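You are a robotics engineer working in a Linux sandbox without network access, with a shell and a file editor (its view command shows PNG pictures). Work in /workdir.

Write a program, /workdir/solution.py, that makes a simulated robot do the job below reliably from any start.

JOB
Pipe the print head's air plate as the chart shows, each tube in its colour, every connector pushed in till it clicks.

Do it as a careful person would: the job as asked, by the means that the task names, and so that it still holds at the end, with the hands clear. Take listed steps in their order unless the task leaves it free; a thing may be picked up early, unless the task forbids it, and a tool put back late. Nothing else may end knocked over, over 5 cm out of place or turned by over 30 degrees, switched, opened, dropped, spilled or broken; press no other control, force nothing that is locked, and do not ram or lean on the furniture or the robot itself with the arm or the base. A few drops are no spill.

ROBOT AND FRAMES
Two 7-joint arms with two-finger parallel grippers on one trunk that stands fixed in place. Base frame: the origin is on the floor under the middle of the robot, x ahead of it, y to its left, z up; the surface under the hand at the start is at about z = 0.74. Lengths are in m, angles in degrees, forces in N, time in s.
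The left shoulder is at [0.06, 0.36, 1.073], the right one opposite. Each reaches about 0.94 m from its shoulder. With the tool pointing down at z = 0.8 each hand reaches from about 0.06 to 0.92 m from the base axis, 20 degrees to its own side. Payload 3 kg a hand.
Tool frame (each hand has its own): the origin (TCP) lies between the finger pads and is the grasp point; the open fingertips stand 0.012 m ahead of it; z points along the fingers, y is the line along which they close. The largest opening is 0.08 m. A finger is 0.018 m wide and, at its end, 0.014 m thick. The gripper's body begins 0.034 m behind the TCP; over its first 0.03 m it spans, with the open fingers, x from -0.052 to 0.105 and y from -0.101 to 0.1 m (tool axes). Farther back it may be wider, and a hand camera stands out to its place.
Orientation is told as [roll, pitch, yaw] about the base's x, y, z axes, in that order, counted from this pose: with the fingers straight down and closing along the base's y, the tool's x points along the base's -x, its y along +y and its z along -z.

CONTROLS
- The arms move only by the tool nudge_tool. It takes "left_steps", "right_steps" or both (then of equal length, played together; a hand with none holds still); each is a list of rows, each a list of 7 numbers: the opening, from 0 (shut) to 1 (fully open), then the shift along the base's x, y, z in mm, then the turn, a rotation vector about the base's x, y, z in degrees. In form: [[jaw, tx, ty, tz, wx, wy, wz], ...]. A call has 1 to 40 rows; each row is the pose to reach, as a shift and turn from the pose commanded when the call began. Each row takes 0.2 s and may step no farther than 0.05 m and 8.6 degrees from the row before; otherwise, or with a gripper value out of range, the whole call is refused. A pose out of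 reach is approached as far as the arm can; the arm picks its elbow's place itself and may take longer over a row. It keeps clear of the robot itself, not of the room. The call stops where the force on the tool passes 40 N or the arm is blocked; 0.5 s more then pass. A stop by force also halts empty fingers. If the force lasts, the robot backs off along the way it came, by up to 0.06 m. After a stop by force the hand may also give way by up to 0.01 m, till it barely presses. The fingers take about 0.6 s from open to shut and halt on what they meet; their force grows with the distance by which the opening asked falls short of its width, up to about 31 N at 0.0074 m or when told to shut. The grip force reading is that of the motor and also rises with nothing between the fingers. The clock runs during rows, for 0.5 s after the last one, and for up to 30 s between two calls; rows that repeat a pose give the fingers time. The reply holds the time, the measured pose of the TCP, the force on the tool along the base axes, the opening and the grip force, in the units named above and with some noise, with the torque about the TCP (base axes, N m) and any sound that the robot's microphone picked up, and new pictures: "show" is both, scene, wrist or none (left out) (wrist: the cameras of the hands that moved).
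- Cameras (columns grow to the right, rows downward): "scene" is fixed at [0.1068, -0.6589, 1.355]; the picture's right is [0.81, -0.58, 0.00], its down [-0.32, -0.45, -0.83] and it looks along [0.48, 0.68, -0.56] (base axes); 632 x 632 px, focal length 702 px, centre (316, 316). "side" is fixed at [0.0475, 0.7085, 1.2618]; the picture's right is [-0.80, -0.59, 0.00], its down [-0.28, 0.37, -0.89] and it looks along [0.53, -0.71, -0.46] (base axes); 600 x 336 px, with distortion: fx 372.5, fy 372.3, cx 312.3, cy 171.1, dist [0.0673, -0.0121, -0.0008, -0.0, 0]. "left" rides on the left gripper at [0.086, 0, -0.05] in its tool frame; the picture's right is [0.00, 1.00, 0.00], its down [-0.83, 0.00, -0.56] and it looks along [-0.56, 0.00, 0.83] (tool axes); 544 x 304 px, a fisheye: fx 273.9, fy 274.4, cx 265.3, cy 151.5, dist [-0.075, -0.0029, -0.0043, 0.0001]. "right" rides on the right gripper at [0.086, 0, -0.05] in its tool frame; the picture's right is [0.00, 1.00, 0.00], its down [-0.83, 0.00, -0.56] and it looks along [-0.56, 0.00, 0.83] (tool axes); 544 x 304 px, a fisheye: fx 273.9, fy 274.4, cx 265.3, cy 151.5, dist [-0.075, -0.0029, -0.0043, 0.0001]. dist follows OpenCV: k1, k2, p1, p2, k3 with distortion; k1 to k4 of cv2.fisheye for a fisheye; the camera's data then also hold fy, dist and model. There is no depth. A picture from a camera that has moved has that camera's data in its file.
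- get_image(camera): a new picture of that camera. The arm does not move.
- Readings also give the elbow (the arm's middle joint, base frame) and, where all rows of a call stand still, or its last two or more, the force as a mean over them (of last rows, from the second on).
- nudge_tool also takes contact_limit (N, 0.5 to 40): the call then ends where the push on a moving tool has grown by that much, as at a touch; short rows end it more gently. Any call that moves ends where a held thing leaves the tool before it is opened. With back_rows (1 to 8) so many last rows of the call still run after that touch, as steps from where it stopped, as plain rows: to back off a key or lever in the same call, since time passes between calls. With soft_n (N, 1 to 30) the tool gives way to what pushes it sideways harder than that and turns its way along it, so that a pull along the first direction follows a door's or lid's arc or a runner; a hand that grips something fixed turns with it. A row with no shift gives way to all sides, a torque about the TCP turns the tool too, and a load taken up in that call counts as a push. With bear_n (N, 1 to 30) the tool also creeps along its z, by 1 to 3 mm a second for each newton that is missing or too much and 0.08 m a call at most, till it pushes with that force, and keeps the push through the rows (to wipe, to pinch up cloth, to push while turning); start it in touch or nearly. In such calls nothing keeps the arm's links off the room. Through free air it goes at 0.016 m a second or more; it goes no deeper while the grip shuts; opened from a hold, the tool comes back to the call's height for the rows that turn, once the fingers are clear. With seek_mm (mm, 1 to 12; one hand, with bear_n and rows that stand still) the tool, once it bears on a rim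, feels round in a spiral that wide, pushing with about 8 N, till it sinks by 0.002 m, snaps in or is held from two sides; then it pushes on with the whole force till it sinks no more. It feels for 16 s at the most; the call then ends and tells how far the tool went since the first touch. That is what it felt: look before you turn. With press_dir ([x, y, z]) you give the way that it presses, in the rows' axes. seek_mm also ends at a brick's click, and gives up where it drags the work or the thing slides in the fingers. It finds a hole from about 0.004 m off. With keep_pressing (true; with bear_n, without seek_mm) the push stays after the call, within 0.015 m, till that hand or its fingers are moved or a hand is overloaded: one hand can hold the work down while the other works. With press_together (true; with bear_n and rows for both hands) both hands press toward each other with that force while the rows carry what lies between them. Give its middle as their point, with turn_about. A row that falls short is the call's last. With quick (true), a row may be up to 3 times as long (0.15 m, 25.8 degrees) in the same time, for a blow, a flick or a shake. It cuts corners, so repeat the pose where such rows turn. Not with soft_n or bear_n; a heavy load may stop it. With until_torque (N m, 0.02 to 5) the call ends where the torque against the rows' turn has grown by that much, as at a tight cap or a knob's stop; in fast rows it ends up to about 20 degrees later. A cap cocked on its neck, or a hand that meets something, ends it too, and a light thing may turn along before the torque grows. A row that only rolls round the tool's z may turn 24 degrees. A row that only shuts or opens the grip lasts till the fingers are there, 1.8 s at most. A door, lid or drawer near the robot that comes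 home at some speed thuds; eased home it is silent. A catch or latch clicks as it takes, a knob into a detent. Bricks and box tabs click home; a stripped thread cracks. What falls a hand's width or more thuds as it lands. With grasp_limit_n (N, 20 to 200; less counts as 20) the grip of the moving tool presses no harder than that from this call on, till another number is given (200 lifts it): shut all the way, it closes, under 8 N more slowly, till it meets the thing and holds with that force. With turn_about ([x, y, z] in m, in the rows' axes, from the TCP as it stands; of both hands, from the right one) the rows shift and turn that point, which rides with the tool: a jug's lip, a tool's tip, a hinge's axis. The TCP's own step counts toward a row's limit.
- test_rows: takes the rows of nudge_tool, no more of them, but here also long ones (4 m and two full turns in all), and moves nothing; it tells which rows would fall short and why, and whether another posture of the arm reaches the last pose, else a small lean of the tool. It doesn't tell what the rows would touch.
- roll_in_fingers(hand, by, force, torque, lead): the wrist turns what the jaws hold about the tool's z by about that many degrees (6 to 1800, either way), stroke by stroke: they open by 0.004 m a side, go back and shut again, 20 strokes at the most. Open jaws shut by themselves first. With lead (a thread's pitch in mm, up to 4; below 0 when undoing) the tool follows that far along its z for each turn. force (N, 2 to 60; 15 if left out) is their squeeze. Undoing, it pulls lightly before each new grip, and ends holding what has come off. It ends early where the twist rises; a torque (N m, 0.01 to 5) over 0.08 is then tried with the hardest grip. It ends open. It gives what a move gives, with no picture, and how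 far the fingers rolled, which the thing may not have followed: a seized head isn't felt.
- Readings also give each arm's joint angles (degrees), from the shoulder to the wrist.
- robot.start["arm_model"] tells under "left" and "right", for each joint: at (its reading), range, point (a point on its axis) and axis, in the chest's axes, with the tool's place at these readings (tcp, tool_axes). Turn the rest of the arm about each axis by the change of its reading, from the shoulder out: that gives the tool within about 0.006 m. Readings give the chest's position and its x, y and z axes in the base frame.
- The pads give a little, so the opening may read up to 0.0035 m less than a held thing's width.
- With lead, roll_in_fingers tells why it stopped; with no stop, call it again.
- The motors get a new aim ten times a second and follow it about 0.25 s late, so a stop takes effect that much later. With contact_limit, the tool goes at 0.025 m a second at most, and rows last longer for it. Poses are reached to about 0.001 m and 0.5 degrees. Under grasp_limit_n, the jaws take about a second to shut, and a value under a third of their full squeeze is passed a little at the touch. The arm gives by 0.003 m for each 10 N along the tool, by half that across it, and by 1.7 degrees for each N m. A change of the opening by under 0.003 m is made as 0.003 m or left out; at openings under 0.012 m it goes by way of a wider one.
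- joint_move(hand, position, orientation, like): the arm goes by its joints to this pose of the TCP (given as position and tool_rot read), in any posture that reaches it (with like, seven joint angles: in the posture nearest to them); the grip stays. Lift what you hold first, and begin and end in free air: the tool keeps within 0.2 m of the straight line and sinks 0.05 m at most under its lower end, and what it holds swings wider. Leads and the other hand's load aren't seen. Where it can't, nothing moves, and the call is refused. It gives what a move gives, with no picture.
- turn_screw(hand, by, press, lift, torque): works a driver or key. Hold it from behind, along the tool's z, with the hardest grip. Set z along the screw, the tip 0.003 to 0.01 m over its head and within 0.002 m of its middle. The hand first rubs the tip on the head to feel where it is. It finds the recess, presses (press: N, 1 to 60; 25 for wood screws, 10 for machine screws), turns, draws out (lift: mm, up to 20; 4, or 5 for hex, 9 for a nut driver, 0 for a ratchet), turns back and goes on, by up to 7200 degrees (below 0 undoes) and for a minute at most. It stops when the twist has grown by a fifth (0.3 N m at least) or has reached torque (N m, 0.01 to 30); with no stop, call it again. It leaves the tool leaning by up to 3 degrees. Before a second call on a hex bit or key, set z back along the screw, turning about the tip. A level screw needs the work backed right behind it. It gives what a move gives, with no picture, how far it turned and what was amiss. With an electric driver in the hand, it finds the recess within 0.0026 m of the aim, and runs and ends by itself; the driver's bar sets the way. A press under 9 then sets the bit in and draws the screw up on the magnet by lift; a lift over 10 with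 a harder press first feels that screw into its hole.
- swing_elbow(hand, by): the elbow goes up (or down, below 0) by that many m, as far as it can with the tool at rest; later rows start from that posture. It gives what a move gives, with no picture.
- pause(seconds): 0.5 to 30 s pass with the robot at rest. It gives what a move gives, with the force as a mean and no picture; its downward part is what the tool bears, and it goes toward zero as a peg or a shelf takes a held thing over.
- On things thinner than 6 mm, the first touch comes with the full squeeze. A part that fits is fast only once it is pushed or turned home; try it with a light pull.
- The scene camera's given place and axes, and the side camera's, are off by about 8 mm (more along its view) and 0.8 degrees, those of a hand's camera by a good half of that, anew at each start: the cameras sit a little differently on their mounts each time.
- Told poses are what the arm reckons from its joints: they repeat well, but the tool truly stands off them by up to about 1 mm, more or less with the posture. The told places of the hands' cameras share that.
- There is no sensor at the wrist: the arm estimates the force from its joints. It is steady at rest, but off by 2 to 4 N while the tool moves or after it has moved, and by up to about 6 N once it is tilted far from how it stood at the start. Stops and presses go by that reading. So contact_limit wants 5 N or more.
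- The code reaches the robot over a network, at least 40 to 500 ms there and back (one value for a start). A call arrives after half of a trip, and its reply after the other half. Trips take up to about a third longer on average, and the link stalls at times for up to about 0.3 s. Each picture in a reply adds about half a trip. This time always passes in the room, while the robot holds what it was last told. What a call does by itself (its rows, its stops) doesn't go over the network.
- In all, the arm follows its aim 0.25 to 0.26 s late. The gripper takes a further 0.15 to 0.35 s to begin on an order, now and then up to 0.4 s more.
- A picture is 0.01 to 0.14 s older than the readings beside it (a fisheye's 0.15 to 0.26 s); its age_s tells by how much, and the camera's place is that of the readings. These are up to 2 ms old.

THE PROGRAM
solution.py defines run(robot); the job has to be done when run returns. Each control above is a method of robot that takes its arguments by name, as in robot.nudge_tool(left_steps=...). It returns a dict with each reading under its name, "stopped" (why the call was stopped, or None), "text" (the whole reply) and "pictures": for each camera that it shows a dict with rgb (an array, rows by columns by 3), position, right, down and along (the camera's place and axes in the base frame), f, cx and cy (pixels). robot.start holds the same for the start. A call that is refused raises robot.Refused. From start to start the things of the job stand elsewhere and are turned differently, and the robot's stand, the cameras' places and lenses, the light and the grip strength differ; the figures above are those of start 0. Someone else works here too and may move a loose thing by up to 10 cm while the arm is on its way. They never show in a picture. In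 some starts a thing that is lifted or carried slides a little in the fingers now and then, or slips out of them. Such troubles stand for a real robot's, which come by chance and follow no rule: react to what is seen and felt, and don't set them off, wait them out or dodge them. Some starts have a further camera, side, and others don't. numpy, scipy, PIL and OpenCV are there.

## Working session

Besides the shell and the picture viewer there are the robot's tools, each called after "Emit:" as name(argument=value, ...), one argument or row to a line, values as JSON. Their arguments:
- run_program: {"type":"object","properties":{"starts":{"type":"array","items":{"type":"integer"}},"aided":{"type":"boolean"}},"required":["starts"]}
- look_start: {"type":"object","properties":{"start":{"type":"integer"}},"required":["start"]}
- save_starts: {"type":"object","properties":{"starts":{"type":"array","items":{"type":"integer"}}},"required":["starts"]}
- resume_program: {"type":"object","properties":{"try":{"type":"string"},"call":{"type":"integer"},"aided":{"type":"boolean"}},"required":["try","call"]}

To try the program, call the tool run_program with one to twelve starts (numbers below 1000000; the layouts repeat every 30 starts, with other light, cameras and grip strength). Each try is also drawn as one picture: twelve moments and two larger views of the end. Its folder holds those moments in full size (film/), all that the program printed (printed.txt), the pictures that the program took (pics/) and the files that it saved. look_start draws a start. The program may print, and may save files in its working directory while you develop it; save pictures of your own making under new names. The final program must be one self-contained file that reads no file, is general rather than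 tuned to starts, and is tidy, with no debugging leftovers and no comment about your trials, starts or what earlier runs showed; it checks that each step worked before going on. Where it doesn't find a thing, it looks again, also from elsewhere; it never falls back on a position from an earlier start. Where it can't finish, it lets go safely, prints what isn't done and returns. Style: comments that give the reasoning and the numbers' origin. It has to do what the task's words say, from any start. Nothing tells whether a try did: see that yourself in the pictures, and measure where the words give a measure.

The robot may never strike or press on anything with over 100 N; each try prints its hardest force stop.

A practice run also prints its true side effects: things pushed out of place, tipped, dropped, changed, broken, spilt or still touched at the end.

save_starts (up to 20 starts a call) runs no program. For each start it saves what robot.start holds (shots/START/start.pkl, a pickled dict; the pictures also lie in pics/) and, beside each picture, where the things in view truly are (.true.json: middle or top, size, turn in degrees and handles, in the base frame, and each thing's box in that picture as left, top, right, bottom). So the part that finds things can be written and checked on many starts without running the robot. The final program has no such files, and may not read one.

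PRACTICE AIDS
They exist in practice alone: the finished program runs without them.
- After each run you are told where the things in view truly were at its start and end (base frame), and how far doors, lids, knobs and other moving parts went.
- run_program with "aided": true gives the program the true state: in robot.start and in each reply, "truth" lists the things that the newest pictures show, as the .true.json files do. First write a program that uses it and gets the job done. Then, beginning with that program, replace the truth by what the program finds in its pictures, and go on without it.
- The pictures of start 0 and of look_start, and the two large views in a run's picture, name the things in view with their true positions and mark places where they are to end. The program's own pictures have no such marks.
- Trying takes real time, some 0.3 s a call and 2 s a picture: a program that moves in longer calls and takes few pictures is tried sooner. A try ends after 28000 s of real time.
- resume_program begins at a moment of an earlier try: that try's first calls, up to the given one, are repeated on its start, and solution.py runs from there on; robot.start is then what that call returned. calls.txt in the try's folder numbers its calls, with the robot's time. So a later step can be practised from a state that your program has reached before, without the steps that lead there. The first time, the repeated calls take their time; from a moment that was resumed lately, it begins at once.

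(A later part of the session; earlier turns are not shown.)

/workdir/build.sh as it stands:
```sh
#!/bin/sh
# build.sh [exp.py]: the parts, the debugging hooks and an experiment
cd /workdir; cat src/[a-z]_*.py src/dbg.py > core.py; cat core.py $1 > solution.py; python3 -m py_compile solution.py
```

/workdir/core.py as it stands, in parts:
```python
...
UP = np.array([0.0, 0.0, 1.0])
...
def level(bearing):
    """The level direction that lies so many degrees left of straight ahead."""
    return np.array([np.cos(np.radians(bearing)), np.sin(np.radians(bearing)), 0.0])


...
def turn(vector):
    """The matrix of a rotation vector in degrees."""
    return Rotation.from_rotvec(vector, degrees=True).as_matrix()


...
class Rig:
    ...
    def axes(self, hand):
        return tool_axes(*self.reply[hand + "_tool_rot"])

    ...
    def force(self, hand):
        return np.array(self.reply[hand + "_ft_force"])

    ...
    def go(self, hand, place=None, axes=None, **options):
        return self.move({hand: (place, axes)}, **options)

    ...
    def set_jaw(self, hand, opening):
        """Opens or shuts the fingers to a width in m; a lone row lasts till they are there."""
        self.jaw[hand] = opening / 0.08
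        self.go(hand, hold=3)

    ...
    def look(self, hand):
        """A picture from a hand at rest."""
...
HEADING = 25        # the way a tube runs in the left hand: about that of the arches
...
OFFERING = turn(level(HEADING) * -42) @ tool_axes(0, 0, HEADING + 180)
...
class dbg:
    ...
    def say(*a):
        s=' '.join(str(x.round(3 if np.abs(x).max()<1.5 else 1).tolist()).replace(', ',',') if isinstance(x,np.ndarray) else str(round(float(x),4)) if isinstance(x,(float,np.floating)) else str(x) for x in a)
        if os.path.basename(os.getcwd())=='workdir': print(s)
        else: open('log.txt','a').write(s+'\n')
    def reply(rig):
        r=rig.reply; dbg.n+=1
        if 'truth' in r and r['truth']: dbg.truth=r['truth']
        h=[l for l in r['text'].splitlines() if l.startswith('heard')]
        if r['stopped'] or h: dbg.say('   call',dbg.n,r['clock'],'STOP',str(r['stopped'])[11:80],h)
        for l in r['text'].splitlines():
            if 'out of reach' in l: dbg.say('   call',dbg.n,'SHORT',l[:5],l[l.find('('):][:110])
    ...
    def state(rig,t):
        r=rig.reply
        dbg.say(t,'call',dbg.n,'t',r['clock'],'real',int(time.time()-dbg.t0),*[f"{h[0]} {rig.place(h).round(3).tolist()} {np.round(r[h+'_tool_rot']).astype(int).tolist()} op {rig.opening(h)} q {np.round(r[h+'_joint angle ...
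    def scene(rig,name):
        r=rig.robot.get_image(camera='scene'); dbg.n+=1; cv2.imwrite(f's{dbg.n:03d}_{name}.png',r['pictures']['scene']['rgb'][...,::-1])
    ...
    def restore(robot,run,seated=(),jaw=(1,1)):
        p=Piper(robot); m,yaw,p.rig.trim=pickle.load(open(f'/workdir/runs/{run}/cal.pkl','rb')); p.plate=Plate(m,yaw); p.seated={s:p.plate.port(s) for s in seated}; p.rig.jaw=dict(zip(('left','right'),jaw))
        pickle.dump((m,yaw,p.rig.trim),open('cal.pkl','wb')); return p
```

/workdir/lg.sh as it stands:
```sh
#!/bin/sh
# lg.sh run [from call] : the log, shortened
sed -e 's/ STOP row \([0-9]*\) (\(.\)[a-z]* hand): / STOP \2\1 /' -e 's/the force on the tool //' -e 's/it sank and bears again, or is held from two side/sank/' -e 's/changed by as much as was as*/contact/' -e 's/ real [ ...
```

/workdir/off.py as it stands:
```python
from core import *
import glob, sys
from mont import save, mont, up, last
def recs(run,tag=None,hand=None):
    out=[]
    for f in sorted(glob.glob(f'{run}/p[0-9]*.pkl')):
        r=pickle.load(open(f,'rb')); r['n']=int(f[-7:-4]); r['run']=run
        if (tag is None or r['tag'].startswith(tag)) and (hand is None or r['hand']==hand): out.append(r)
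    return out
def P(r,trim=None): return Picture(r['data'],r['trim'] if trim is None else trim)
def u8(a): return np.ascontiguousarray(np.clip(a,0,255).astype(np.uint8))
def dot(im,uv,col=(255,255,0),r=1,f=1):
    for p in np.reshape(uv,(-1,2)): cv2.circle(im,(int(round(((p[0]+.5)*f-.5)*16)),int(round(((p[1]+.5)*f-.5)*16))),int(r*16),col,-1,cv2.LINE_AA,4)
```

```bash
cd /workdir && sed -n 265,325p src/f_steps.py; ./lg.sh 039_start22 30; ls runs/039_start22 | tail -30
```

```text
        axes = tool_axes(0, 0, 0)
        rig.go(hand, [*rig.place(hand)[:2], 1.28], stride=0.025)
        rig.go(hand, axes=tool_axes(0, 0, -50 * side))
        rig.go(hand, spot + [0, -0.17 * side, 0.5], axes, stride=0.025)
        rig.go(hand, spot + [0, -0.17 * side, 0.3], stride=0.025)
        rig.go(hand, spot + UP * 0.03, stride=0.005, contact_limit=10)
        self.let_go(hand)

    # ------------------------------------------------------------ plugging

    def take(self, colour, guess, bearing, clearance, rise, tipping):
        """The right hand takes a connector that hangs from the left one. Gives it as it hung and as
        it lies in the tool's frame; the tube, bearing on the hand, tips it by tipping degrees."""
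        rig, depth, aside = self.rig, GRIP_DEPTH, level(bearing + 90)
        for attempt in range(6):
            if not self.holds("left"):
                raise Trouble("the tube slipped out")
            # Black shows only against the table, not against the floor.
            hanging = self.locate("right", colour, guess, slanted(-105 if colour == "black" else bearing, 25))
            guess = Connector(hanging.middle, guess.axis)
            # The box on the gripper's back, 34 mm wide, would push the tube away. The hand comes rolled
            # and off centre, so that the tube passes beside the box; shutting lines the barrel up.
            way = -np.sign((rig.place("left") - hanging.middle) @ aside)
            # A bend at the connector's root tilts it, but hardly the tube at the height of the box.
            bend = (hanging.axis - guess.axis) @ aside
            course = hanging.axis - aside * bend * (0.7 if bend * way > 0 else 0)
            axes = turn_from(-UP, course) @ turn(level(bearing) * -(15 + 4 * (attempt % 3)) * way) @ slanted(bearing, SLANT)
            place = hanging.along(-GRIP_HEIGHT - rise) + level(bearing) * depth + aside * clearance * way
            rig.jaw["right"] = 0.6
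            rig.go("right", place + level(bearing) * 0.05, axes)
            rig.go("right", place, axes, stride=0.01, hold=3)
            if np.linalg.norm(rig.place("right") - place) > 0.003:
                # The robot keeps the right wrist clear of the left hand.
                rig.go("right", place + level(bearing) * 0.05, stride=0.015)
                rig.go("left", axes=LEAN_AWAY @ rig.axes("left"), swing=3)
                continue
            rig.set_jaw("right", 0)
            dbg.tag = "held"  #DBG
            held = self.holds_barrel() and self.in_hand(colour, upright_grip(SLANT + tipping), both_ends=attempt < 3)
            dbg.held(rig, held)  #DBG
            if held:
                # Too low or too far out, a barrel lies on the pads' corners alone and turns under the push.
                low = held.middle @ held.axis - GRIP_HEIGHT
                out = -held.middle @ np.cross([0, 1, 0], held.axis) - GRIP_DEPTH
                if abs(low) < 0.0032 and out < 0.004 and low + out < 0.0055:
                    return hanging, held
                rise, depth = rise - 0.8 * low, depth - 0.5 * max(out, 0)
            rig.set_jaw("right", 0.048)
            rig.go("right", place + level(bearing) * 0.05, stride=0.015)
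        raise Trouble("the connector was missed")

    def press_home(self, bearing, rest):
        """Pushes on a connector whose stem is in its port, till it clicks or slides in the fingers.
        One that stands aslant there is wedged, so the hand rocks it 5 degrees either way about its
        tip, under a growing load. rest is the force reading without any."""
        rig, floor = self.rig, self.rig.place("right")[2] - 0.007
        plan = [(load, angle) for load in (20, 24, 28) for angle in 2.5 * np.array([-1, -1, 1, 1, 1, 1, -1, -1])]
        lever = UP * (CONNECTOR_HALF + GRIP_HEIGHT - 0.003) + level(bearing) * GRIP_DEPTH
        for _ in range(60):
            if "snap" in rig.heard or not plan or rig.place("right")[2] < floor:
                break
== AIR call 24 t 40.6|best left black 0.0 [0.389,0.228,0.744] -89.8089 0.118|over -2.0 0.7474|locate 44 off [-5.5,-6.9,-3.7] tilt [-2.4,-1.4] 0.74 0.92 tilt 3|held 48 [8.5,-2.3]|port AIR 2 [0.065,-0.056,0.461] [-2.3,-2.6,-2.3]|held 57 [8.5,-2.3] tip [0.4,0.2,2.0] |call 59 100.4 STOP r5 sank ['snap']|held 59 [8.5,-2.3] tip [0.1,-0.3,-10.7] snap|locate 69 off [4.8,-4.4,-7.9] tilt [-10.2,-2.1] 0.77 0.94 tilt 11|held 73 [7.0,-5.4]|port P 2 [-0.381,0.303,-0.145] [-5.4,-5.4,-5.4]|held 86 [6.9,-5.4] tip [-0.3,-0.5,2.0] |call 87 148.5 STOP r5 sank|held 87 [6.9,-5.4] tip [0.8,-2.1,-6.7] |held 88 [6.9,-5.1] tip [0.9,-2.4,-6.7] |call 93 154.3 STOP  ['snap']|pressed 93 23 [-1.4,0.7,16.1] -3.4 snap|call 94 OFF right 0.0048 0 [2,26,16,129,50,44,-141]|call 100 174.1 STOP r7 contact|LEAN 103 pressed P:65/45|LEAN 111 done P:60/92
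== SQUEEGEE DOWN call 111 t 205.3|best left green 0.0 [0.746,0.112,0.744] -68.9823 0.118|over 0.5 0.8898|call 125 SHORT left  (row 3: the arm is stretched; short by 0.016 m and 3.0 degrees)|call 125 OFF left 0.0559 10.9 [17,51,13,22,-10,107,-37]|locate 131 off [-1.3,-8.2,-5.4] tilt [-2.4,0.9] 1.0 0.92 tilt 3|held 135 [7.2,-2.9]|port SQUEEGEE DOWN 2 [-0.475,-1.033,0.897] [-2.9,-3.3,-3.3]|held 144 [7.2,-3.3] tip [-0.3,0.1,2.8] |call 146 266.1 STOP r5 sank|held 146 [7.2,-3.3] tip [-0.2,0.1,-9.1] |held 147 [7.3,-3.3] tip [-0.2,0.1,-9.2] |held 151 [7.2,-3.3] tip [-0.7,0.3,2.2] |call 153 277.7 STOP r5 sank ['snap']|held 153 [7.2,-3.3] tip [-0.4,0.5,-11.2] snap|locate 163 off [4.5,-8.2,-3.7] tilt [-11.1,-3.4] 1.0 0.91 tilt 12|held 167 [9.4,-5.8]|call 173 SHORT right 1|elbow 173 [-51.0,16.0,59.0,128.0,30.0,60.0,-125.0] |port 1A 2 [-0.151,0.134,0.31] [-5.8,-6.2,-5.8]|held 180 [9.4,-5.8] tip [0.0,-0.7,1.8] |call 181 321.9 STOP r5 sank ['snap']|held 181 [9.4,-5.8] tip [-0.1,-0.3,-10.4] snap|LEAN 190 pressed 1A:51/25 P:61/89|LEAN 197 done 1A:35/92 P:59/94
== SQUEEGEE UP call 197 t 369.1|best left orange -0.0264 [0.576,0.211,0.744] -60.6204 0.113|over 0.0 0.8809|locate 217 off [0.3,-8.0,1.5] tilt [-1.0,-2.1] 0.99 0.93 tilt 3|held 221 [7.9,-6.6]|call 224 SHORT right 1|elbow 224 [-5.0,13.0,30.0,120.0,40.0,23.0,-71.0] |port SQUEEGEE UP 2 [-0.232,0.319,-0.179] [-6.6,-6.2,-5.8]|held 231 [8.0,-6.2] tip [0.1,0.2,2.3] |call 233 430.4 STOP r5 sank ['snap']|held 233 [8.0,-6.2] tip [0.5,0.1,-9.9] snap|locate 243 off [6.3,-10.9,-1.1] tilt [-9.0,-8.4] 1.0 0.93 tilt 13|held 247 [6.8,-3.3]|port 1B 2 [-0.228,-0.044,0.452] [-3.3,-4.0,-4.0]|held 260 [6.8,-4.0] tip [-0.1,0.3,1.7] |call 261 478.4 STOP r5 sank|held 261 [6.8,-4.0] tip [-0.2,-0.2,-8.3] |held 262 [6.3,-5.8] tip [0.2,1.5,-7.8] |call 265 482.0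 STOP  ['snap']|pressed 265 24 [0.4,0.7,17.5] -1.1 snap|call 266 OFF right 0.0053 0 [-20,20,35,143,92,26,-152]|LEAN 274 pressed 1A:48/33 1B:52/26 P:59/94|LEAN 281 done 1A:29/82 1B:38/93 P:59/94
== FLOOD DOWN call 281 t 528.1|best left green 0.0 [0.548,0.185,0.744] -111.239 0.118|over 0.0 0.8938|locate 301 off [-3.3,-8.0,-3.2] tilt [-2.7,1.2] 1.0 0.92 |held 305 [6.6,-4.4] |call 308 SHORT right 1|elbow 308 [-7.0,10.0,27.0,122.0,45.0,28.0,-79.0] |port FLOOD DOWN 2 [-0.279,-0.315,0.197] [-4.4,-4.0,-4.7]|held 315 [6.7,-4.4] tip [-0.2,0.2,2.2]  |call 317 593.4 STOP r5 sank ['snap']|held 317 [6.7,-4.4] tip [0.3,0.4,-10.4] snap |locate 327 off [3.4,-9.0,-3.6] tilt [-11.0,-3.2] 1.0 0.94 |held 331 [6.8,-4.0] |port 2A 2 [-0.202,0.362,0.178] [-4.0,-4.4,-4.0]|held 344 [6.7,-4.0] tip [-0.7,-0.4,1.7]  |call 345 637.6 STOP r5 sank ['snap']|held 345 [6.7,-4.0] tip [0.6,-1.1,-10.4] snap |LEAN 353 pressed 1A:-3/29 1A:51/28 1B:51/43 P:59/94|LEAN 360 done 1A:35/76 1B:39/89 2A:48/70 P:59/94
== FLOOD UP call 360 t 681.9|best left orange 80|best right orange 0.0 [0.546,-0.539,0.744] -75.6323 0.083|over -1.0 0.8457|call 372 704.6 STOP r9 contact|locate 384 off [-4.2,1.0,-12.3] tilt [0.4,-4.4] 1.0 0.91 tilt 3|tube 388 [8.0,11.5,0.0] 0.7726|handed call 392 t 740.6 l [0.516,0.048,1.209] [-33,90,37] r [0.499,-0.0,1.36] [0,0,70]|seesaw call 399 t 747.5 l [0.516,0.045,1.26] [0,10,70] r [0.487,-0.034,1.126] [0,-80,70]|locate 410 off [-9.7,0.8,1.9] tilt [-14.0,-1.9] 1.0 0.93 tilt 15|held 414 [10.0,-6.9]|locate 420 off [-0.566,-0.507,-0.082] tilt [-13.9,-2.1] 0.98 0.96 tilt 15|held 424 [8.5,-2.9]|call 427 SHORT right 1|elbow 427 [-49.0,14.0,63.0,125.0,34.0,28.0,-77.0] |port FLOOD UP 2 [0.137,0.298,-0.489] [-2.9,-2.6,-3.3]|held 434 [8.5,-2.9] tip [-0.7,-0.7,1.5] |call 436 811.4 STOP r5 sank ['snap']|held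 436 [8.5,-2.9] tip [0.3,0.4,-9.8] snap|locate 446 off [6.9,-9.5,0.5] tilt [-9.4,-5.2] 0.99 0.87 tilt 11|held 450 [5.1,-5.1]|call 457 SHORT right 1|elbow 457 [-123.0,10.0,125.0,148.0,51.0,44.0,-122.0] |port 2B 2 [0.138,-0.513,0.74] [-5.1,-5.8,-5.1]|held 464 [5.0,-5.1] tip [0.0,-0.1,2.8] |call 465 857.8 STOP r5 sank ['snap']|held 465 [5.0,-5.1] tip [-0.2,1.0,-10.7] snap|LEAN 473 pressed 1A:50/35 1B:-27/34 1B:49/59 2A:56/32 P:59/94|LEAN 480 done 1A:37/72 1B:41/86 2A:50/65 2B:36/101 P:59/94
== LIFT DOWN call 480 t 903.8|best left orange 80|best right orange 0.0 [0.608,-0.509,0.744] -106.6698 0.083|over 0.0 0.8304|call 492 927.5 STOP r10 changed by as much as was |locate 504 off [-3.7,1.6,-13.0] tilt [0.5,-3.2] 1.0 0.95 |tube 508 [8.0,11.5,0.0] 0.7682|handed call 512 t 962.8 l [0.517,0.048,1.209] [121,90,-169] r [0.5,-0.0,1.36] [0,0,70]|seesaw call 519 t 970.4 l [0.516,0.046,1.259] [0,10,70] r [0.488,-0.033,1.124] [0,-80,70]|locate 530 off [-12.2,1.4,1.5] tilt [-14.7,-1.4] 0.99 0.9 |held 534 [8.3,-4.7] |call 537 SHORT right 1|elbow 537 [-55.0,11.0,62.0,126.0,40.0,33.0,-86.0] |port LIFT DOWN 2 [0.099,-0.429,0.455] [-4.7,-4.4,-4.4]|held 544 [8.3,-4.4] tip [-0.4,0.3,2.1]  |call 546 1021.6 STOP r5 sank|held 546 [8.3,-4.4] tip [0.4,0.9,-8.9]  |held 547 [8.0,-6.2] tip [1.3,2.4,-8.5]  |held 551 [8.4,-4.0] tip [0.9,-0.1,1.7]  |call 553 1035.2 STOP r5 sank|held 553 [8.4,-4.0] tip [-0.8,-0.1,-6.5]  |held 554 [8.1,-6.6] tip [0.5,2.2,-6.2]  |call 560 1042.2 STOP  ['snap']|pressed 560 23 [0.6,-0.3,16.5] -3.4 snap|call 561 OFF right 0.005 0 [-40,43,48,127,25,4,-92]|locate 572 off [6.5,-11.0,1.7] tilt [-9.2,-6.1] 0.96 0.8 |held 576 [6.9,-6.5] |call 578 OFF left 0.0041 0 [40,38,9,83,21,20,-127]|call 579 1068.8 STOP l3 passed its limit at 54 N (th|TROUBLE a move was stopped: stopped in row 3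 (left hand): passed its limit at 54 N (the readings are from after the stop); the commanded pose is now t|call 579 t 1068.8 l [0.601,-0.217,1.035] [32,-1,-155] r [0.594,-0.297,0.927] [-6,-34,104]|call 583 1074.4 STOP r3 the held thing left the tool; the commanded pose |FATAL a move was stopped: stopped in row 3 (right hand): the held thing left the tool; the commanded pose is now the measured one|call 583 t 1074.4 l [0.587,-0.159,1.047] [30,-2,-149] r [0.594,-0.296,0.928] [-6,-34,104]|
p508.pkl
p512.pkl
p518.pkl
p519.pkl
p528.pkl
p530.pkl
p534.pkl
p539.pkl
p541.pkl
p547.pkl
p549.pkl
p554.pkl
p570.pkl
p572.pkl
p576.pkl
pics
printed.txt
s103_lean.png
s111_lean.png
s190_lean.png
s197_lean.png
s274_lean.png
s281_lean.png
s353_lean.png
s360_lean.png
s473_lean.png
s480_lean.png
s580_trouble.png
s584_end.png
solution.py
```

```bash
cd /workdir && cat src/c_plate.py src/d_table.py
```

```text
# ---------------------------------------------------------------- the plate

TABLE = 0.74
COLLAR_TOP = TABLE + 0.056
# The ports' blue collars, (x, y) from the middle of the plate, as measured on it.
PORTS = {
    "AIR": (-0.0755, 0.1143), "P": (-0.0733, 0.0434),
    "1A": (-0.049, -0.0258), "1B": (-0.086, -0.0258),
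    "2A": (-0.049, -0.0878), "2B": (-0.086, -0.0878),
    "3A": (-0.049, -0.1498), "3B": (-0.086, -0.1498),
    "SQUEEGEE DOWN": (0.078, 0.1588), "SQUEEGEE UP": (0.078, 0.0948),
    "FLOOD DOWN": (0.078, 0.0368), "FLOOD UP": (0.078, -0.0272),
    "LIFT DOWN": (0.078, -0.0852), "LIFT UP": (0.078, -0.1492),
}


class Plate:
    """Where the plate lies: its middle at the collars' height, and its turn in degrees."""

    def __init__(self, middle, yaw):
        self.middle, self.yaw = np.array(middle, float), yaw

    def at(self, x, y, z=0.0):
        return self.middle + turn(UP * self.yaw) @ [x, y, z]

    def port(self, name):
        return self.at(*PORTS[name])

    def covers(self, point):
        return np.all(np.abs((point - self.middle) @ turn(UP * self.yaw))[:2] < (0.125, 0.175))


def blueness(picture, points):
    colours = picture.sample(points)
    return np.maximum(colours[..., 2] - colours[..., 0], 0) / picture.rgb.mean()


def disc(inner, outer, step, size):
    """A soft-edged ring on a square of pixels, as weights that sum to one."""
    offsets = np.arange(-size, size + 1) * step
    radius = np.hypot(offsets[:, None], offsets[None, :])
    ring = np.clip((outer - radius) / step + 0.5, 0, 1) * np.clip((radius - inner) / step + 0.5, 0, 1)
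    return (ring / ring.sum()).astype(np.float32)


def spot_plate(picture):
    """The plate roughly, from one picture: the place where its pattern of collars fits best."""
    step, margin = 0.001, 220
    grid = level_grid([0.56, -0.07, COLLAR_TOP], (0.36, 0.46), step)
    collar = disc(0.004, 0.007, step, 11) - disc(0.008, 0.011, step, 11)
    # Clipped, so that one very blue thing does not outweigh several collars.
    fit = np.clip(cv2.filter2D(blueness(picture, grid), -1, collar), 0, 0.2) * picture.shows(grid) / 0.2
    fit = np.pad(cv2.dilate(fit, np.ones((3, 3))), margin)
    rows, columns = grid.shape[:2]
    best_count, best = 8, None
    for yaw in range(-20, 21):
        offsets = np.round(np.array(list(PORTS.values())) @ turn(UP * yaw)[:2, :2].T / step).astype(int) + margin
        count = sum(fit[i:i + rows, j:j + columns] for i, j in offsets)
        count = cv2.blur(count, (3, 3))
        if count.max() > best_count:
            best_count, best = count.max(), Plate(grid[np.unravel_index(count.argmax(), count.shape)], yaw)
    return best


def find_collar(picture, guess, reach):
    """The centre of the collar's top near guess, on the level of guess, or None. The top is a
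    blue ring from 4 to 7 mm radius round a grey middle. Only its inner edge is matched, since
    the outer one melts into whatever lies behind it."""
    step, size = 0.00025, 23
    sight = picture.eye - guess
    pixel = np.linalg.norm(sight) / picture.focal[0]
    if not picture.shows(guess, margin=10) or unit(sight)[2] < 0.6:
        return None
    grid = level_grid(guess, reach + size * step, step)
    blue = blueness(picture, grid)
    mask = (disc(-1, 0.0056, step, size) > 0).astype(np.float32)
    ring = cv2.GaussianBlur(disc(0.0037, 0.0075, step, 2 * size), (0, 0), 1.2 * pixel / step)[size:-size, size:-size]
    ring = ring / ring.max()
    match = np.nan_to_num(cv2.matchTemplate(blue, ring, cv2.TM_CCOEFF_NORMED, mask=mask), posinf=0, neginf=0)
    centred = (ring - ring[mask > 0].mean()) * mask
    match[cv2.matchTemplate(blue, centred, cv2.TM_CCORR) < 0.15 * (centred ** 2).sum()] = 0
    i, j = np.unravel_index(match.argmax(), match.shape)
    around = match[max(i - 1, 0):i + 2, max(j - 1, 0):j + 2]
    if match[i, j] < 0.8 or around.shape != (3, 3) or not around.all():
        return None
    peak = [(a - c) / (2 * (a - 2 * b + c)) for a, b, c in (around[:, 1], around[1])]
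    return grid[i + size, j + size] + np.r_[peak, 0] * step


def calibrate(rig, plate, pictures):
    """Fits the plate's pose and both cameras' trims to the collars in all pictures. The hands are
    turned differently in each, which tells an error of a camera's mount from one of the plate."""
    hands = list(pictures)
    prior = np.array([0.005] * 3 + [0.01] * 3)     # about how far a camera is off
    state = np.r_[plate.middle, plate.yaw, np.concatenate([rig.trim[hand] for hand in hands])]

    def apply(state):
        for k, hand in enumerate(hands):
            rig.trim[hand] = state[4 + 6 * k:10 + 6 * k].copy()
            for picture in pictures[hand]:
                picture.set_trim(rig.trim[hand])
        return Plate(state[:3], state[3])

    def misfit(state):
        fitted = apply(state)
        errors = [picture.project(fitted.port(name)) - pixel for picture, name, pixel in seen]
        return np.concatenate(errors + [0.3 * rig.trim[hand] / prior for hand in hands])

    for reach in (0.016, 0.005, 0.003):
        plate, seen = apply(state), []
        for picture in sum(pictures.values(), []):
            for name in PORTS:
                centre = find_collar(picture, plate.port(name), reach)
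                if centre is not None:
                    seen.append((picture, name, picture.project(centre)))
        if len(seen) < 5 * sum(map(len, pictures.values())):
            return None
        result = least_squares(misfit, state, loss="soft_l1", f_scale=0.5, x_scale="jac")
        state = result.x
    dbg.say("calibrated", len(seen), np.median(np.abs(result.fun)).round(2), state[:4].round(4), *[(rig.trim[hand] * 1000).round(1) for hand in hands])  #DBG
    return apply(state) if np.median(np.abs(result.fun)) < 0.6 else None


def meeting_point(rays, guess):
    """The point nearest to the rays, each (origin, direction), leaning to guess where they leave it open."""
    weight, total = 0.05 * np.eye(3), 0.05 * guess
    for origin, direction in rays:
        off_ray = np.eye(3) - np.outer(direction, direction)
        weight, total = weight + off_ray, total + off_ray @ origin
    return np.linalg.solve(weight, total)

# ---------------------------------------------------------------- tubes on the table

# A connector, along its axis from the middle of its coloured barrel: a metal stem ahead, a metal
# taper behind, and from there the tube.
BARREL_HALF, BARREL_RADIUS = 0.013, 0.0065
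CONNECTOR_HALF, STEM_RADIUS = 0.023, 0.0025
TUBE_RADIUS, TUBE_LENGTH = 0.002, 0.33
CELL = 0.001        # of the table's map


def likeness(rgb, colour, brightness):
    """How much each pixel has a tube's colour, from 0 to 1. Ratios make it independent of the
    light; the table's tan has a red excess of about 0.2, the orange tubes' one of 0.55."""
    red, green, blue = rgb[..., 0], rgb[..., 1], rgb[..., 2]
    if colour == "green":
        value = (green - np.maximum(red, blue)) / (green + 0.1 * brightness) / 0.35
    elif colour == "orange":
        value = ((red - np.maximum(green, blue)) / (red + 0.1 * brightness) - 0.25) / 0.25
    else:
        value = (1.0 - rgb.max(axis=-1) / brightness) / 0.55 - 2 * np.abs(green - red) / brightness
    return np.clip(value, 0, 1).astype(np.float32)


class TableMap:
    """What one picture shows of the table round a place, as seen from straight above."""

    def __init__(self, picture, middle, half):
        grid = level_grid([middle[0], middle[1], TABLE + 0.004], half, CELL)
        self.corner, self.seen = grid[0, 0], picture.shows(grid)
        rgb = picture.sample(grid)
        # The table is what most of the picture's warm pixels have in common.
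        warm = self.seen & (rgb[..., 0] > 1.25 * rgb[..., 2])
        top = np.median(rgb[warm if warm.any() else self.seen], axis=0)
        self.like = {colour: likeness(rgb, colour, top.mean()) * self.seen for colour in ("black", "green", "orange")}
        ratio = np.log((cv2.GaussianBlur(rgb, (0, 0), 1.5) + 2) / (top + 2))
        # A shadow dims all three colours alike and by less than half.
        self.foreign = (np.ptp(ratio, axis=-1) > 0.2) | (ratio.mean(axis=-1) < -0.6)
        self.bulk = cv2.morphologyEx(self.foreign.astype(np.uint8), cv2.MORPH_OPEN, np.ones((21, 21))) & self.seen

    def read(self, image, points):
        cells = (np.asarray(points)[..., :2] - self.corner[:2]) / CELL
        return ndimage.map_coordinates(image, np.moveaxis(cells, -1, 0), order=1, output=np.float32)

    def ridge(self, colour):
        """Bright on thin lines of the colour, dark on areas of it."""
        like = self.like[colour]
        return like - cv2.morphologyEx(like, cv2.MORPH_OPEN, np.ones((9, 9)))

    def barrels(self, colour):
        """(middle, axis) of each patch of the colour that has a barrel's size."""
        core = cv2.morphologyEx((self.like[colour] > 0.6).astype(np.uint8), cv2.MORPH_OPEN,
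                                (disc(-1, 3.6, 1, 4) > 0.01).astype(np.uint8))
        labels, count = ndimage.label(core)
        for label in range(1, count + 1):
            cells = np.argwhere(labels == label)
            spread, axes = np.linalg.eigh(np.cov(cells.T))
            width, length = np.sqrt(12 * spread) * CELL
            if 0.008 < width < 0.019 and 0.018 < length < 0.036:
                yield self.corner + np.r_[cells.mean(axis=0) * CELL, 0], np.r_[axes[:, 1], 0]

    def trace(self, colour, start, direction, length):
        """Follows a tube in steps of 5 mm, keeping the forty best ways, so that it gets across
        places where another tube lies on it. Gives the points and how clearly each is seen."""
        ridge = self.ridge(colour)
        paths, headings, scores = start[None, None], np.radians([bearing_of(direction)]), np.zeros(1)
        bends = np.radians([-26, -16, -8, -3, 0, 3, 8, 16, 26])
        for _ in range(round(length / 0.005)):
            heading = (headings[:, None] + bends).ravel()
            parent = np.repeat(np.arange(len(paths)), len(bends))
            ahead = paths[parent, -1] + 0.005 * np.stack([np.cos(heading), np.sin(heading), 0 * heading], axis=-1)
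            score = scores[parent] + self.read(ridge, ahead) - 1.5 * np.tile(bends, len(paths)) ** 2
            order = np.argsort(-score)
            alike = np.round(np.c_[ahead[order, :2] / 0.001, heading[order] / 0.1])
            keep = order[np.sort(np.unique(alike, axis=0, return_index=True)[1])[:40]]
            paths = np.concatenate([paths[parent[keep]], ahead[keep, None]], axis=1)
            headings, scores = heading[keep], score[keep]
        return paths[0], self.read(ridge, paths[0])

    def tubes(self, colour):
        """For each connector of the colour, the course of its tube, from the end of its taper."""
        for middle, axis in self.barrels(colour):
            starts = [(middle + way * CONNECTOR_HALF, way) for way in (axis, -axis)]
            clarity = [self.trace(colour, *start, 0.04)[1][1:].mean() for start in starts]
            if max(clarity) > 0.3:
                yield self.trace(colour, *starts[np.argmax(clarity)], TUBE_LENGTH - 0.02)


def box(x_range, y_range, step):
    """Points that fill a level rectangle."""
    x, y = (np.arange(low, high + step / 2, step) for low, high in (x_range, y_range))
    return np.stack(np.broadcast_arrays(x[:, None], y[None, :], 0.0), axis=-1).reshape(-1, 3)


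SIDE = {"left": 1, "right": -1}
SHOULDER = {"left": np.array([0.06, 0.36, 1.073]), "right": np.array([0.06, -0.36, 1.073])}
NEAR = 0.3          # nearer to its shoulder than this, a hand gets down to the table only with the elbow turned in
PINCH_OPENING = 0.013
# What a hand that points down covers, in its tool's x and y: the open fingers, and its body with
# the camera, which come down to 5 cm over the table.
FINGER_AREA = np.r_[box((-0.011, 0.011), (0.006, 0.022), 0.002), box((-0.011, 0.011), (-0.022, -0.006), 0.002)]
BODY_AREA = np.r_[box((-0.03, 0.03), (-0.105, 0.105), 0.005), box((-0.055, 0.12), (-0.025, 0.025), 0.005)]


def best_pinch(table, plate, hand, colour, from_end, failed):
    """Where best to pinch a tube of the colour. from_end is the least, the best and the most distance
    from a barrel's middle; failed are points that did not work. The left hand has its camera on the
    side of the longer part, the right one on the other side. Gives the point, the hand's yaw, the
    tube's course round the point and that distance; or None."""
    best_cost, best = 80, None
    others = np.max([like for name, like in table.like.items() if name != colour], axis=0)
    near_others, foreign = cv2.dilate(others, np.ones((9, 9))), table.foreign.astype(np.uint8)
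    first, wanted, last = (round((distance - CONNECTOR_HALF) / 0.005) for distance in from_end)
    for path, clarity in table.tubes(colour):
        if plate.covers(path[0]):
            continue
        # A gap in the tube that has another colour is a tube lying on top, which would be dragged.
        # A tube that itself lies on another is best taken first.
        covered = np.sum((clarity < 0.3) & (table.read(others, path) > 0.5))
        layer = 1 if covered else -1 if table.read(near_others, path).max() > 0.7 else 0
        for index in range(first, last + 1):
            point = path[index]
            if clarity[:index + 3].mean() < 0.25 or clarity[index - 1:index + 2].min() < 0.2:
                continue
            forward = bearing_of((path[index - 2] - path[index + 2]) * SIDE[hand])
            distance = np.linalg.norm((point - SHOULDER[hand])[:2])
            # The wrist turns 164 degrees either way from the middle of its range, which moves with the elbow.
            middle = bearing_of(point - SHOULDER[hand]) + (20 if distance < NEAR else -45) * SIDE[hand]
            for skew in (0, -12, 12, -24, 24):
                yaw = (forward + skew - middle + 180) % 360 - 180 + middle
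                axes = tool_axes(0, 0, yaw)
                fingers, body = point + FINGER_AREA @ axes.T, point + BODY_AREA @ axes.T
                # What is not table in front of the plate is the floor, which is no obstacle.
                blocked = table.read(table.bulk, body) * (body[:, 0] > plate.middle[0] - 0.15)
                cost = (150 * table.read(foreign, fingers).mean() + 150 * blocked.mean()
                        + layer + 0.25 * abs(index - wanted) + 0.04 * abs(skew)
                        + 0.4 * max(abs(yaw - middle) - 140, 0)
                        + 100 * max(distance - 0.74, NEAR - distance, 0)
                        + sum(4 * (np.linalg.norm(point - other) < 0.015) for other in failed))
                if cost < best_cost:
                    best_cost, best = cost, (point, yaw, path[index - 4:index + 5], CONNECTOR_HALF + 0.005 * index)
    dbg.say("  best", hand, colour, best_cost, *(best or ())[:2], *(best or ())[3:])  #DBG
    return best


def tube_offset(picture, colour, course, across):
    """How far across its course a tube lies in a close picture, or None if it is not there."""
    table, shifts = TableMap(picture, course.mean(axis=0), 0.06), np.arange(-0.008, 0.0081, 0.0005)
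    clarity = table.read(ndimage.gaussian_filter(table.ridge(colour), 1), course + shifts[:, None, None] * across)
    clarity = clarity.mean(axis=1)
    dbg.say("  over", shifts[clarity.argmax()] * 1000, clarity.max())  #DBG
    return shifts[clarity.argmax()] * across if clarity.max() > 0.45 else None
```

```bash
cd /workdir && cat src/e_fit.py; cat v4.py; cat tr.py
```

```text
# ---------------------------------------------------------------- a connector in the air

class Connector:
    """The middle of a connector's barrel, and the way its stem points."""

    def __init__(self, middle, axis):
        self.middle, self.axis = np.asarray(middle, float), unit(axis)

    def along(self, distance):
        return self.middle + np.multiply.outer(distance, self.axis)

    def facing(self, picture):
        """The two directions square to the axis: across the picture, and towards the camera."""
        across = unit(np.cross(self.axis, picture.eye - self.middle))
        return across, np.cross(across, self.axis)

    def changed(self, change):
        return Connector(self.middle + change[:3], self.axis + change[3:])


def colour_map(picture, colour):
    """The likeness of each pixel. A black barrel has a quarter of the table's brightness, and the
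    metal at its ends over a half."""
    brightness = np.percentile(picture.rgb.mean(axis=-1), 70)
    if colour == "black":
        return np.clip(np.log(brightness / (picture.rgb.max(axis=-1) + 1)) / np.log(5), 0, 1).astype(np.float32)
    return likeness(picture.rgb, colour, brightness)


def spot_connector(pictures, colour, guess, reach):
    """The place within reach of guess where every picture has a barrel's patch of the colour,
    with other colours at its sides and ends. Gives the connector and its score, up to 1."""
    likes = [colour_map(picture, colour) for picture in pictures]
    for reach, step in ((reach, 0.003), (0.005, 0.001)):
        span = np.arange(-reach, reach + step / 2, step)
        places = guess.middle + np.stack(np.meshgrid(span, span, span), axis=-1).reshape(len(span) ** 2, -1, 3)
        scores = []
        for picture, like in zip(pictures, likes):
            across = guess.facing(picture)[0]

            def mean_at(alongs, acrosses):
                return np.mean([picture.sample(places + (a * guess.axis + b * across) / 1000, like)
                                for a in alongs for b in acrosses], axis=0)

            sides = np.maximum(mean_at((-7, 0, 7), (-10,)), mean_at((-7, 0, 7), (10,)))
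            fit = mean_at((-10, -4, 4, 10), (-3, 3)) - (sides + mean_at((-16, 16), (-4, 0, 4))) / 2
            scores.append(fit * picture.shows(places))
        # Connectors that are already in their ports don't count.
        score = (np.min(scores, axis=0) + np.mean(scores, axis=0)) / 2 * (places[..., 2] > COLLAR_TOP + 0.06)
        guess = Connector(places.reshape(-1, 3)[score.argmax()], guess.axis)
    return guess, score.max()


def spot_tube(pictures, colour, guess):
    """Where an upright tube passes the level of guess, within 3 cm of it; or None."""
    places, ridges = level_grid(guess, 0.03, 0.0005), []
    for picture in pictures:
        like, across = colour_map(picture, colour), unit(np.cross(UP, picture.eye - guess))
        middle, *sides = (picture.sample(places + across * aside, like) for aside in (0, -0.004, 0.004))
        ridges.append(middle - np.maximum(*sides))
    score = ndimage.gaussian_filter(np.min(ridges, axis=0), 2)
    dbg.say("  tube", dbg.n, (places.reshape(-1, 3)[score.argmax()] - guess) * 1000, score.max())  #DBG
    return places.reshape(-1, 3)[score.argmax()] if score.max() > 0.25 else None


# The sides of a connector's outline: where along the axis, the radius there, and whether it has
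# the tube's colour. Stem and tube lie far from the middle, so they tell the tilt best.
SIDES = np.array([(at, BARREL_RADIUS, 1) for at in np.linspace(-0.0105, 0.0105, 12)]
                 + [(at, STEM_RADIUS, 0) for at in np.linspace(0.017, 0.0205, 5)]
                 + [(at, TUBE_RADIUS, 1) for at in np.linspace(-0.026, -0.031, 6)])


def outline(connector, picture, reference):
    """Points on the outline as a picture sees it, the way out of the connector at each, and
    whether it has the tube's colour there. reference settles which rims are on the outline."""
    across, front = connector.facing(picture)
    parts = []
    for way in (-1, 1):
        parts.append((connector.along(SIDES[:, 0]) + way * SIDES[:, 1:2] * across, way * across, SIDES[:, 2]))
        # Of an end that faces the camera, the far rim is the outline; the metal hides its middle.
        far = way * reference.axis @ (picture.eye - reference.along(way * BARREL_HALF)) > 0
        angles = np.radians([-60, -52, 52, 60] if far else [-45, -27, -9, 9, 27, 45])[:, None]
        rim = np.sin(angles) * across + np.cos(angles) * (-front if far else front)
        parts.append((connector.along(way * BARREL_HALF) + BARREL_RADIUS * rim, way * connector.axis, np.ones(len(rim))))
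    points = np.concatenate([part[0] for part in parts])
    normals = np.concatenate([np.broadcast_to(part[1], part[0].shape) for part in parts])
    return points, normals, np.concatenate([part[2] for part in parts]) > 0


def find_edges(picture, like, points, normals, coloured, reach):
    """For each point, the pixel within reach along its normal where the colour changes most.
    Gives the pixels, the normals in the picture, and whether there is an edge of the right kind."""
    pixels = picture.project(points)
    outward = picture.project(points + normals * 1e-4) - pixels
    outward /= np.linalg.norm(outward, axis=1, keepdims=True)
    steps = np.arange(-reach - 2, reach + 2.01, 0.125)
    lines = (pixels[:, None] + outward[:, None] * steps[:, None]).astype(np.float32)
    colours, likes = (cv2.remap(image, lines[..., 0], lines[..., 1], cv2.INTER_CUBIC) for image in (picture.rgb, like))
    change = np.linalg.norm(ndimage.gaussian_filter1d(colours, 5, axis=1, order=1), axis=-1)
    # Only true peaks count, so that the slope of a stronger edge nearby is not taken for one.
    change *= change == ndimage.maximum_filter1d(change, 5, axis=1)
    leaving = likes[:, :-32] - likes[:, 32:]
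    strength = change[:, 16:-16] * np.where(coloured[:, None], np.clip(leaving - 0.1, 0, 0.3), 0.3)
    found = (strength.max(axis=1) > 0.05) & picture.shows(points)
    return pixels + outward * steps[16 + strength.argmax(axis=1), None], outward, found


def fit_connector(pictures, colour, start):
    """Fits the outline to its edges in the pictures. Gives the connector and the share of its
    outline that lies within a pixel of an edge."""
    likes = [colour_map(picture, colour) for picture in pictures]
    # Connectors hang much alike, and a black one's faint edges say less about its tilt than that.
    leeway = np.array([0.01] * 3 + [0.015 if colour == "black" else 0.04] * 3)
    connector, state = start, np.zeros(6)
    for reach in (6, 4, 3, 2, 1.5):
        edges = [find_edges(picture, like, *outline(connector, picture, connector), reach)
                 for picture, like in zip(pictures, likes)]

        def misfit(state):
            moved = start.changed(leeway * state)
            errors = [np.sum((picture.project(outline(moved, picture, connector)[0]) - pixels) * outward, axis=1) * found
                      for picture, (pixels, outward, found) in zip(pictures, edges)]
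            return np.concatenate(errors + [0.5 * state])

        result = least_squares(misfit, state, loss="soft_l1", f_scale=0.5)
        state = result.x
        connector = start.changed(leeway * state)
    return connector, np.mean(np.concatenate([found for _, _, found in edges]) & (np.abs(result.fun[:-6]) < 1))


def fit_any_tilt(pictures, colour, start):
    """The same, also for a connector that a kink in its tube has tilted far from start."""
    best = fit_connector(pictures, colour, start)
    for tilt in (20, 45):
        if best[1] < 0.75:
            starts = (Connector(start.middle, turn(level(bearing) * tilt) @ start.axis) for bearing in range(0, 360, 45))
            best = max(best, *(fit_connector(pictures, colour, other) for other in starts), key=lambda fit: fit[1])
    return best


def measure_held(picture, colour, guess, sideways, both_ends=False):
    """A connector in the fingers, which keep it in the camera's plane; sideways is that plane's
    normal. The barrel's ends stand out against the metal: where they are gives its height, and
    how long it looks its distance. One end will do for the height, unless both_ends are asked for."""
    front = unit(np.cross(sideways, guess.axis))
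    front *= np.sign(front @ (picture.eye - guess.middle))
    alongs = np.arange(-0.03, 0.03, 0.0001)
    line = guess.along(alongs) + front * BARREL_RADIUS
    strip = line[:, None] + np.linspace(-0.0012, 0.0012, 5)[:, None] * sideways
    change = np.linalg.norm(ndimage.gaussian_filter1d(picture.sample(strip).mean(axis=1), 3, axis=0, order=1), axis=1)
    change *= (change == ndimage.maximum_filter1d(change, 5)) * picture.shows(line, margin=1)
    like = ndimage.gaussian_filter1d(picture.sample(strip, colour_map(picture, colour)).mean(axis=1), 3)
    rise, filled = np.roll(like, -9) - np.roll(like, 9), ndimage.uniform_filter1d(like, 100) > 0.45
    tops = change * np.clip(rise - 0.12, 0, 1) * np.roll(filled, -55) * (alongs < 0)
    bottoms = change * np.clip(-rise - 0.12, 0, 1) * np.roll(filled, 55) * (alongs > 0)
    # A length that is off by 2 mm stands for 7.5 mm in distance, which is all the fingers allow.
    length = alongs[None, :] - alongs[:, None]
    pairs = np.outer(tops, bottoms) * (np.abs(length - 2 * BARREL_HALF + 0.0004) < 0.002)
    if pairs.max() > 0.25 * tops.max() * bottoms.max():
        top, bottom = np.unravel_index(pairs.argmax(), pairs.shape)
        rims = picture.eye + ((line[top] + line[bottom]) / 2 - picture.eye) * 0.0258 / length[top, bottom]
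        return Connector(rims - front * BARREL_RADIUS, guess.axis)
    # The top may lie past the picture's edge, the bottom behind another tube.
    for edges, way in ((tops, 1), (bottoms, -1)):
        if not both_ends and edges.max() > 0.25 * max(tops.max(), bottoms.max()):
            return Connector(guess.along(alongs[edges.argmax()] + way * BARREL_HALF), guess.axis)
    return None
from off import *
# v4.py cols run:n,n ... ; hand pictures or scene pictures by number
ims=[]
for a in sys.argv[2:]:
    run,ns=a.split(':'); run=glob.glob(f'runs/*{run}')[0] if '_' in run else sorted(glob.glob(f'runs/*_start{run}'))[-1]
    for n in ns.split(','):
        f=glob.glob(f'{run}/s{int(n):03d}_*.png')
        if f: im=up(cv2.imread(f[0])[...,::-1],304/632*1.78)[int(os.environ.get('Y',110)):][:304].copy(); tag=f[0].split('_')[-1]
        else: r=pickle.load(open(f'{run}/p{int(n):03d}.pkl','rb')); im=u8(r['data']['rgb'])[::-1,::-1].copy(); tag=r['tag']
        cv2.putText(im,f"{run[5:]} {n} {tag}",(3,im.shape[0]-6),0,.45,(255,255,0),1); ims.append(im)
save('v/a.png',mont(ims,int(sys.argv[1])))
import sys,re,glob
# tr.py RUN pattern nbefore [max per start] [starts]
run,pat,nb=sys.argv[1],sys.argv[2],int(sys.argv[3]); mx=int(sys.argv[4]) if len(sys.argv)>4 else 1
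def short(l):
    l=l.strip()
    for a,b in ((r' STOP row (\d+) \((.)\w+ hand\): ',r' STOP \2\1 '),('the force on the tool ',''),(r'it sank and bears again.*?side','sank'),(r'changed by as much as was( as?)?','contact'),(r' real \d+',''),(r' op [\d.]+ q \[[^]]*\]',''),('heard: ',''),(r' \[\]$',''),(r' op 0.01[12]\d*$',''),(r'TROUBLE a move was stopped.*?at (\d+ N).*',r'TROUBLE \1'),(r'^call ',''),(r'^(== [A-Z ]*) call (\d+).*',r'\1 \2'),(r' true (\[[^]]*\]) tilt (\d+)',r' T\1/\2'),(r' l \[.*? r \[',' r ['),(r'\(row.*?: the arm ','('),(r' \d+\.\d STOP',' STOP')):
        l=re.sub(a,b,l)
    return l[:170]
for d in sorted(glob.glob(f'runs/{run}_start*')):
    s=d.split('start')[1]
    if len(sys.argv)>5 and s not in sys.argv[5].split(','): continue
    L=[short(l) for l in open(d+'/log.txt') if not re.search(r'OFF right 0.0(0[789]|1[01])\d* 0(\.\d)? |^  pinched',l)]; k=0
    for i,l in enumerate(L):
        if re.search(pat,l) and k<mx: k+=1; print(f'#{s}:','|'.join(L[max(0,i-nb):i+1]))
```

```bash
cd /workdir && python3 - <<'E'
import cv2,numpy as np
a=cv2.imread('runs/039_start22/s580_trouble.png'); b=cv2.imread('runs/039_start22/s584_end.png')
cv2.imwrite('v/a.png',np.hstack([a,b]))
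E
grep -n "579\|578\|577" runs/039_start22/calls.txt | cut -c1-300 | head
```

```text
307:307 577.8 s nudge_tool
308:308 579.2 s swing_elbow
577:577 1066.8 s nudge_tool
578:578 1067.7 s nudge_tool
579:579 1068.8 s nudge_tool
```

View /workdir/v/a.png

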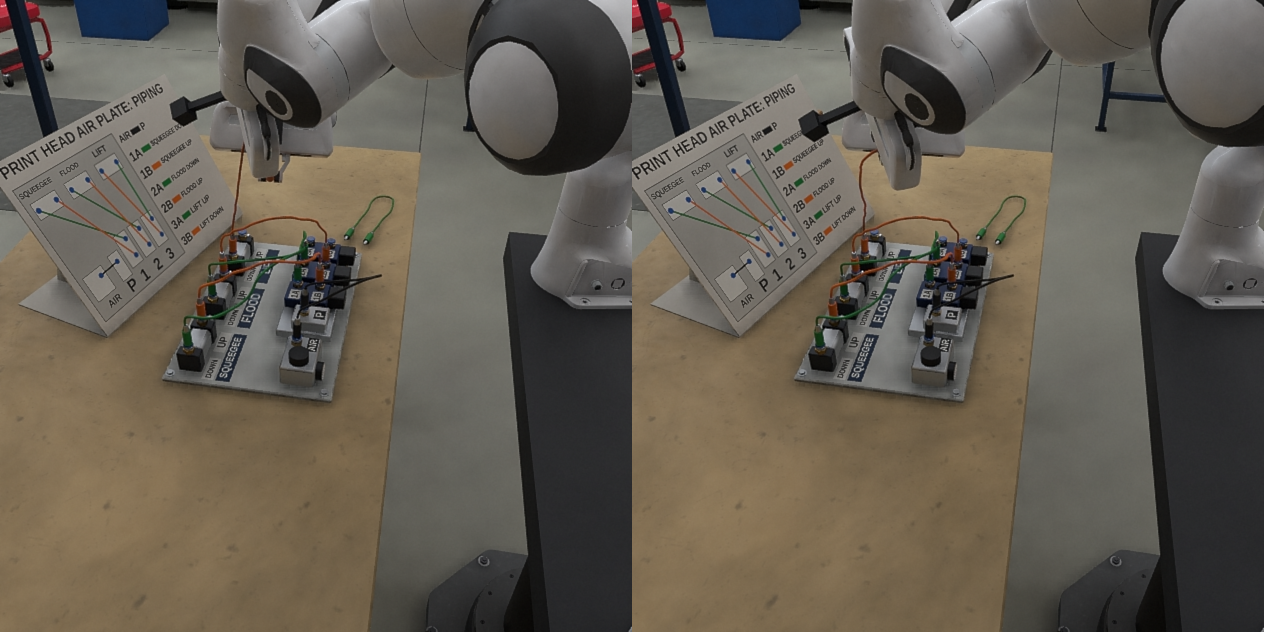

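```bash
cd /workdir && cat > exp.py <<'E'
def run(robot):
    p=dbg.restore(robot,'039_start22',jaw=(0,0)); rig=p.rig
    def snap(t):
        dbg.state(rig,t); dbg.say('F',rig.force('left'),rig.force('right'))
        dbg.tag=t; rig.look('left'); rig.look('right'); dbg.scene(rig,t)
    snap('before')
    place=rig.place('left')
    rig.set_jaw('left',0.02)
    snap('open')
    rig.go("left", place - rig.axes("left")[:, 2] * 0.03, stride=0.02)
    dbg.say(rig.reply['text'])
    snap('back')
    rig.go("left", place + level(115) * 0.13 + UP * 0.1, turn(level(HEADING) * 25) @ OFFERING,contact_limit=10)
    dbg.say(rig.reply['text'])
    snap('away')
E
./build.sh exp.py
```

```text
(no output)
```

Emit:
resume_program(
  try="039_start22",
  call=576,
  aided=true,
)

```text
start 22: the program ran to its end; ended at 1070 s after 15 calls; force stops 0; side effects: air plugb is still touched; air tube orange is still touched; picture: runs/040_start22/film.png
truly, at the start (base frame, m): black air tube middle [0.407, 0.213, 0.743]; black tube connector middle [0.388, 0.11, 0.746], turned 20.0 degrees; black tube connector middle [0.428, 0.111, 0.746], turned 170.0 degrees; green air tube middle [0.768, 0.111, 0.743]; green tube connector middle [0.79, 0.008, 0.746], turned 42.0 degrees; green tube connector middle [0.827, 0.024, 0.746], turned -167.0 degrees; orange air tube middle [0.563, 0.193, 0.744]; orange tube connector middle [0.598, 0.093, 0.746], turned 29.0 degrees; orange tube connector middle [0.631, 0.114, 0.746], turned 30.0 degrees; green air tube middle [0.429, -0.516, 0.743]; green tube connector middle [0.434, -0.412, 0.746], turned 15.0 degrees; green tube connector middle [0.473, -0.422, 0.746], turned 155.0 degrees; orange air tube middle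 [0.57, -0.555, 0.743]; orange tube connector middle [0.528, -0.459, 0.746], turned 143.0 degrees; orange tube connector middle [0.553, -0.455, 0.746], turned -177.0 degrees; green air tube middle [0.526, 0.178, 0.744]
truly, at the end (base frame, m): black air tube middle [0.446, -0.071, 0.881]; black tube connector middle [0.505, -0.125, 0.81], turned -49.0 degrees; black tube connector middle [0.503, -0.054, 0.81], turned -54.0 degrees; green air tube middle [0.562, -0.083, 0.873]; green tube connector middle [0.53, -0.194, 0.81], turned -55.0 degrees; green tube connector middle [0.657, -0.01, 0.809], turned -120.0 degrees; orange air tube middle [0.551, -0.102, 0.881]; orange tube connector middle [0.657, -0.074, 0.809], turned 53.0 degrees; orange tube connector middle [0.493, -0.193, 0.811], turned 88.0 degrees; green air tube middle [0.429, -0.516, 0.743]; green tube connector middle [0.434, -0.412, 0.746], turned 15.0 degrees; green tube connector middle [0.473, -0.422, 0.746], turned 155.0 degrees; orange air tube middle [0.562, -0.193, 0.891]; orange tube connector middle [0.657, -0.196, 0.809], turned 73.0 degrees; orange tube connector middle [0.493, -0.256, 0.809], turned 111.0 degrees; green air tube middle [0.562, -0.155, 0.873]
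```

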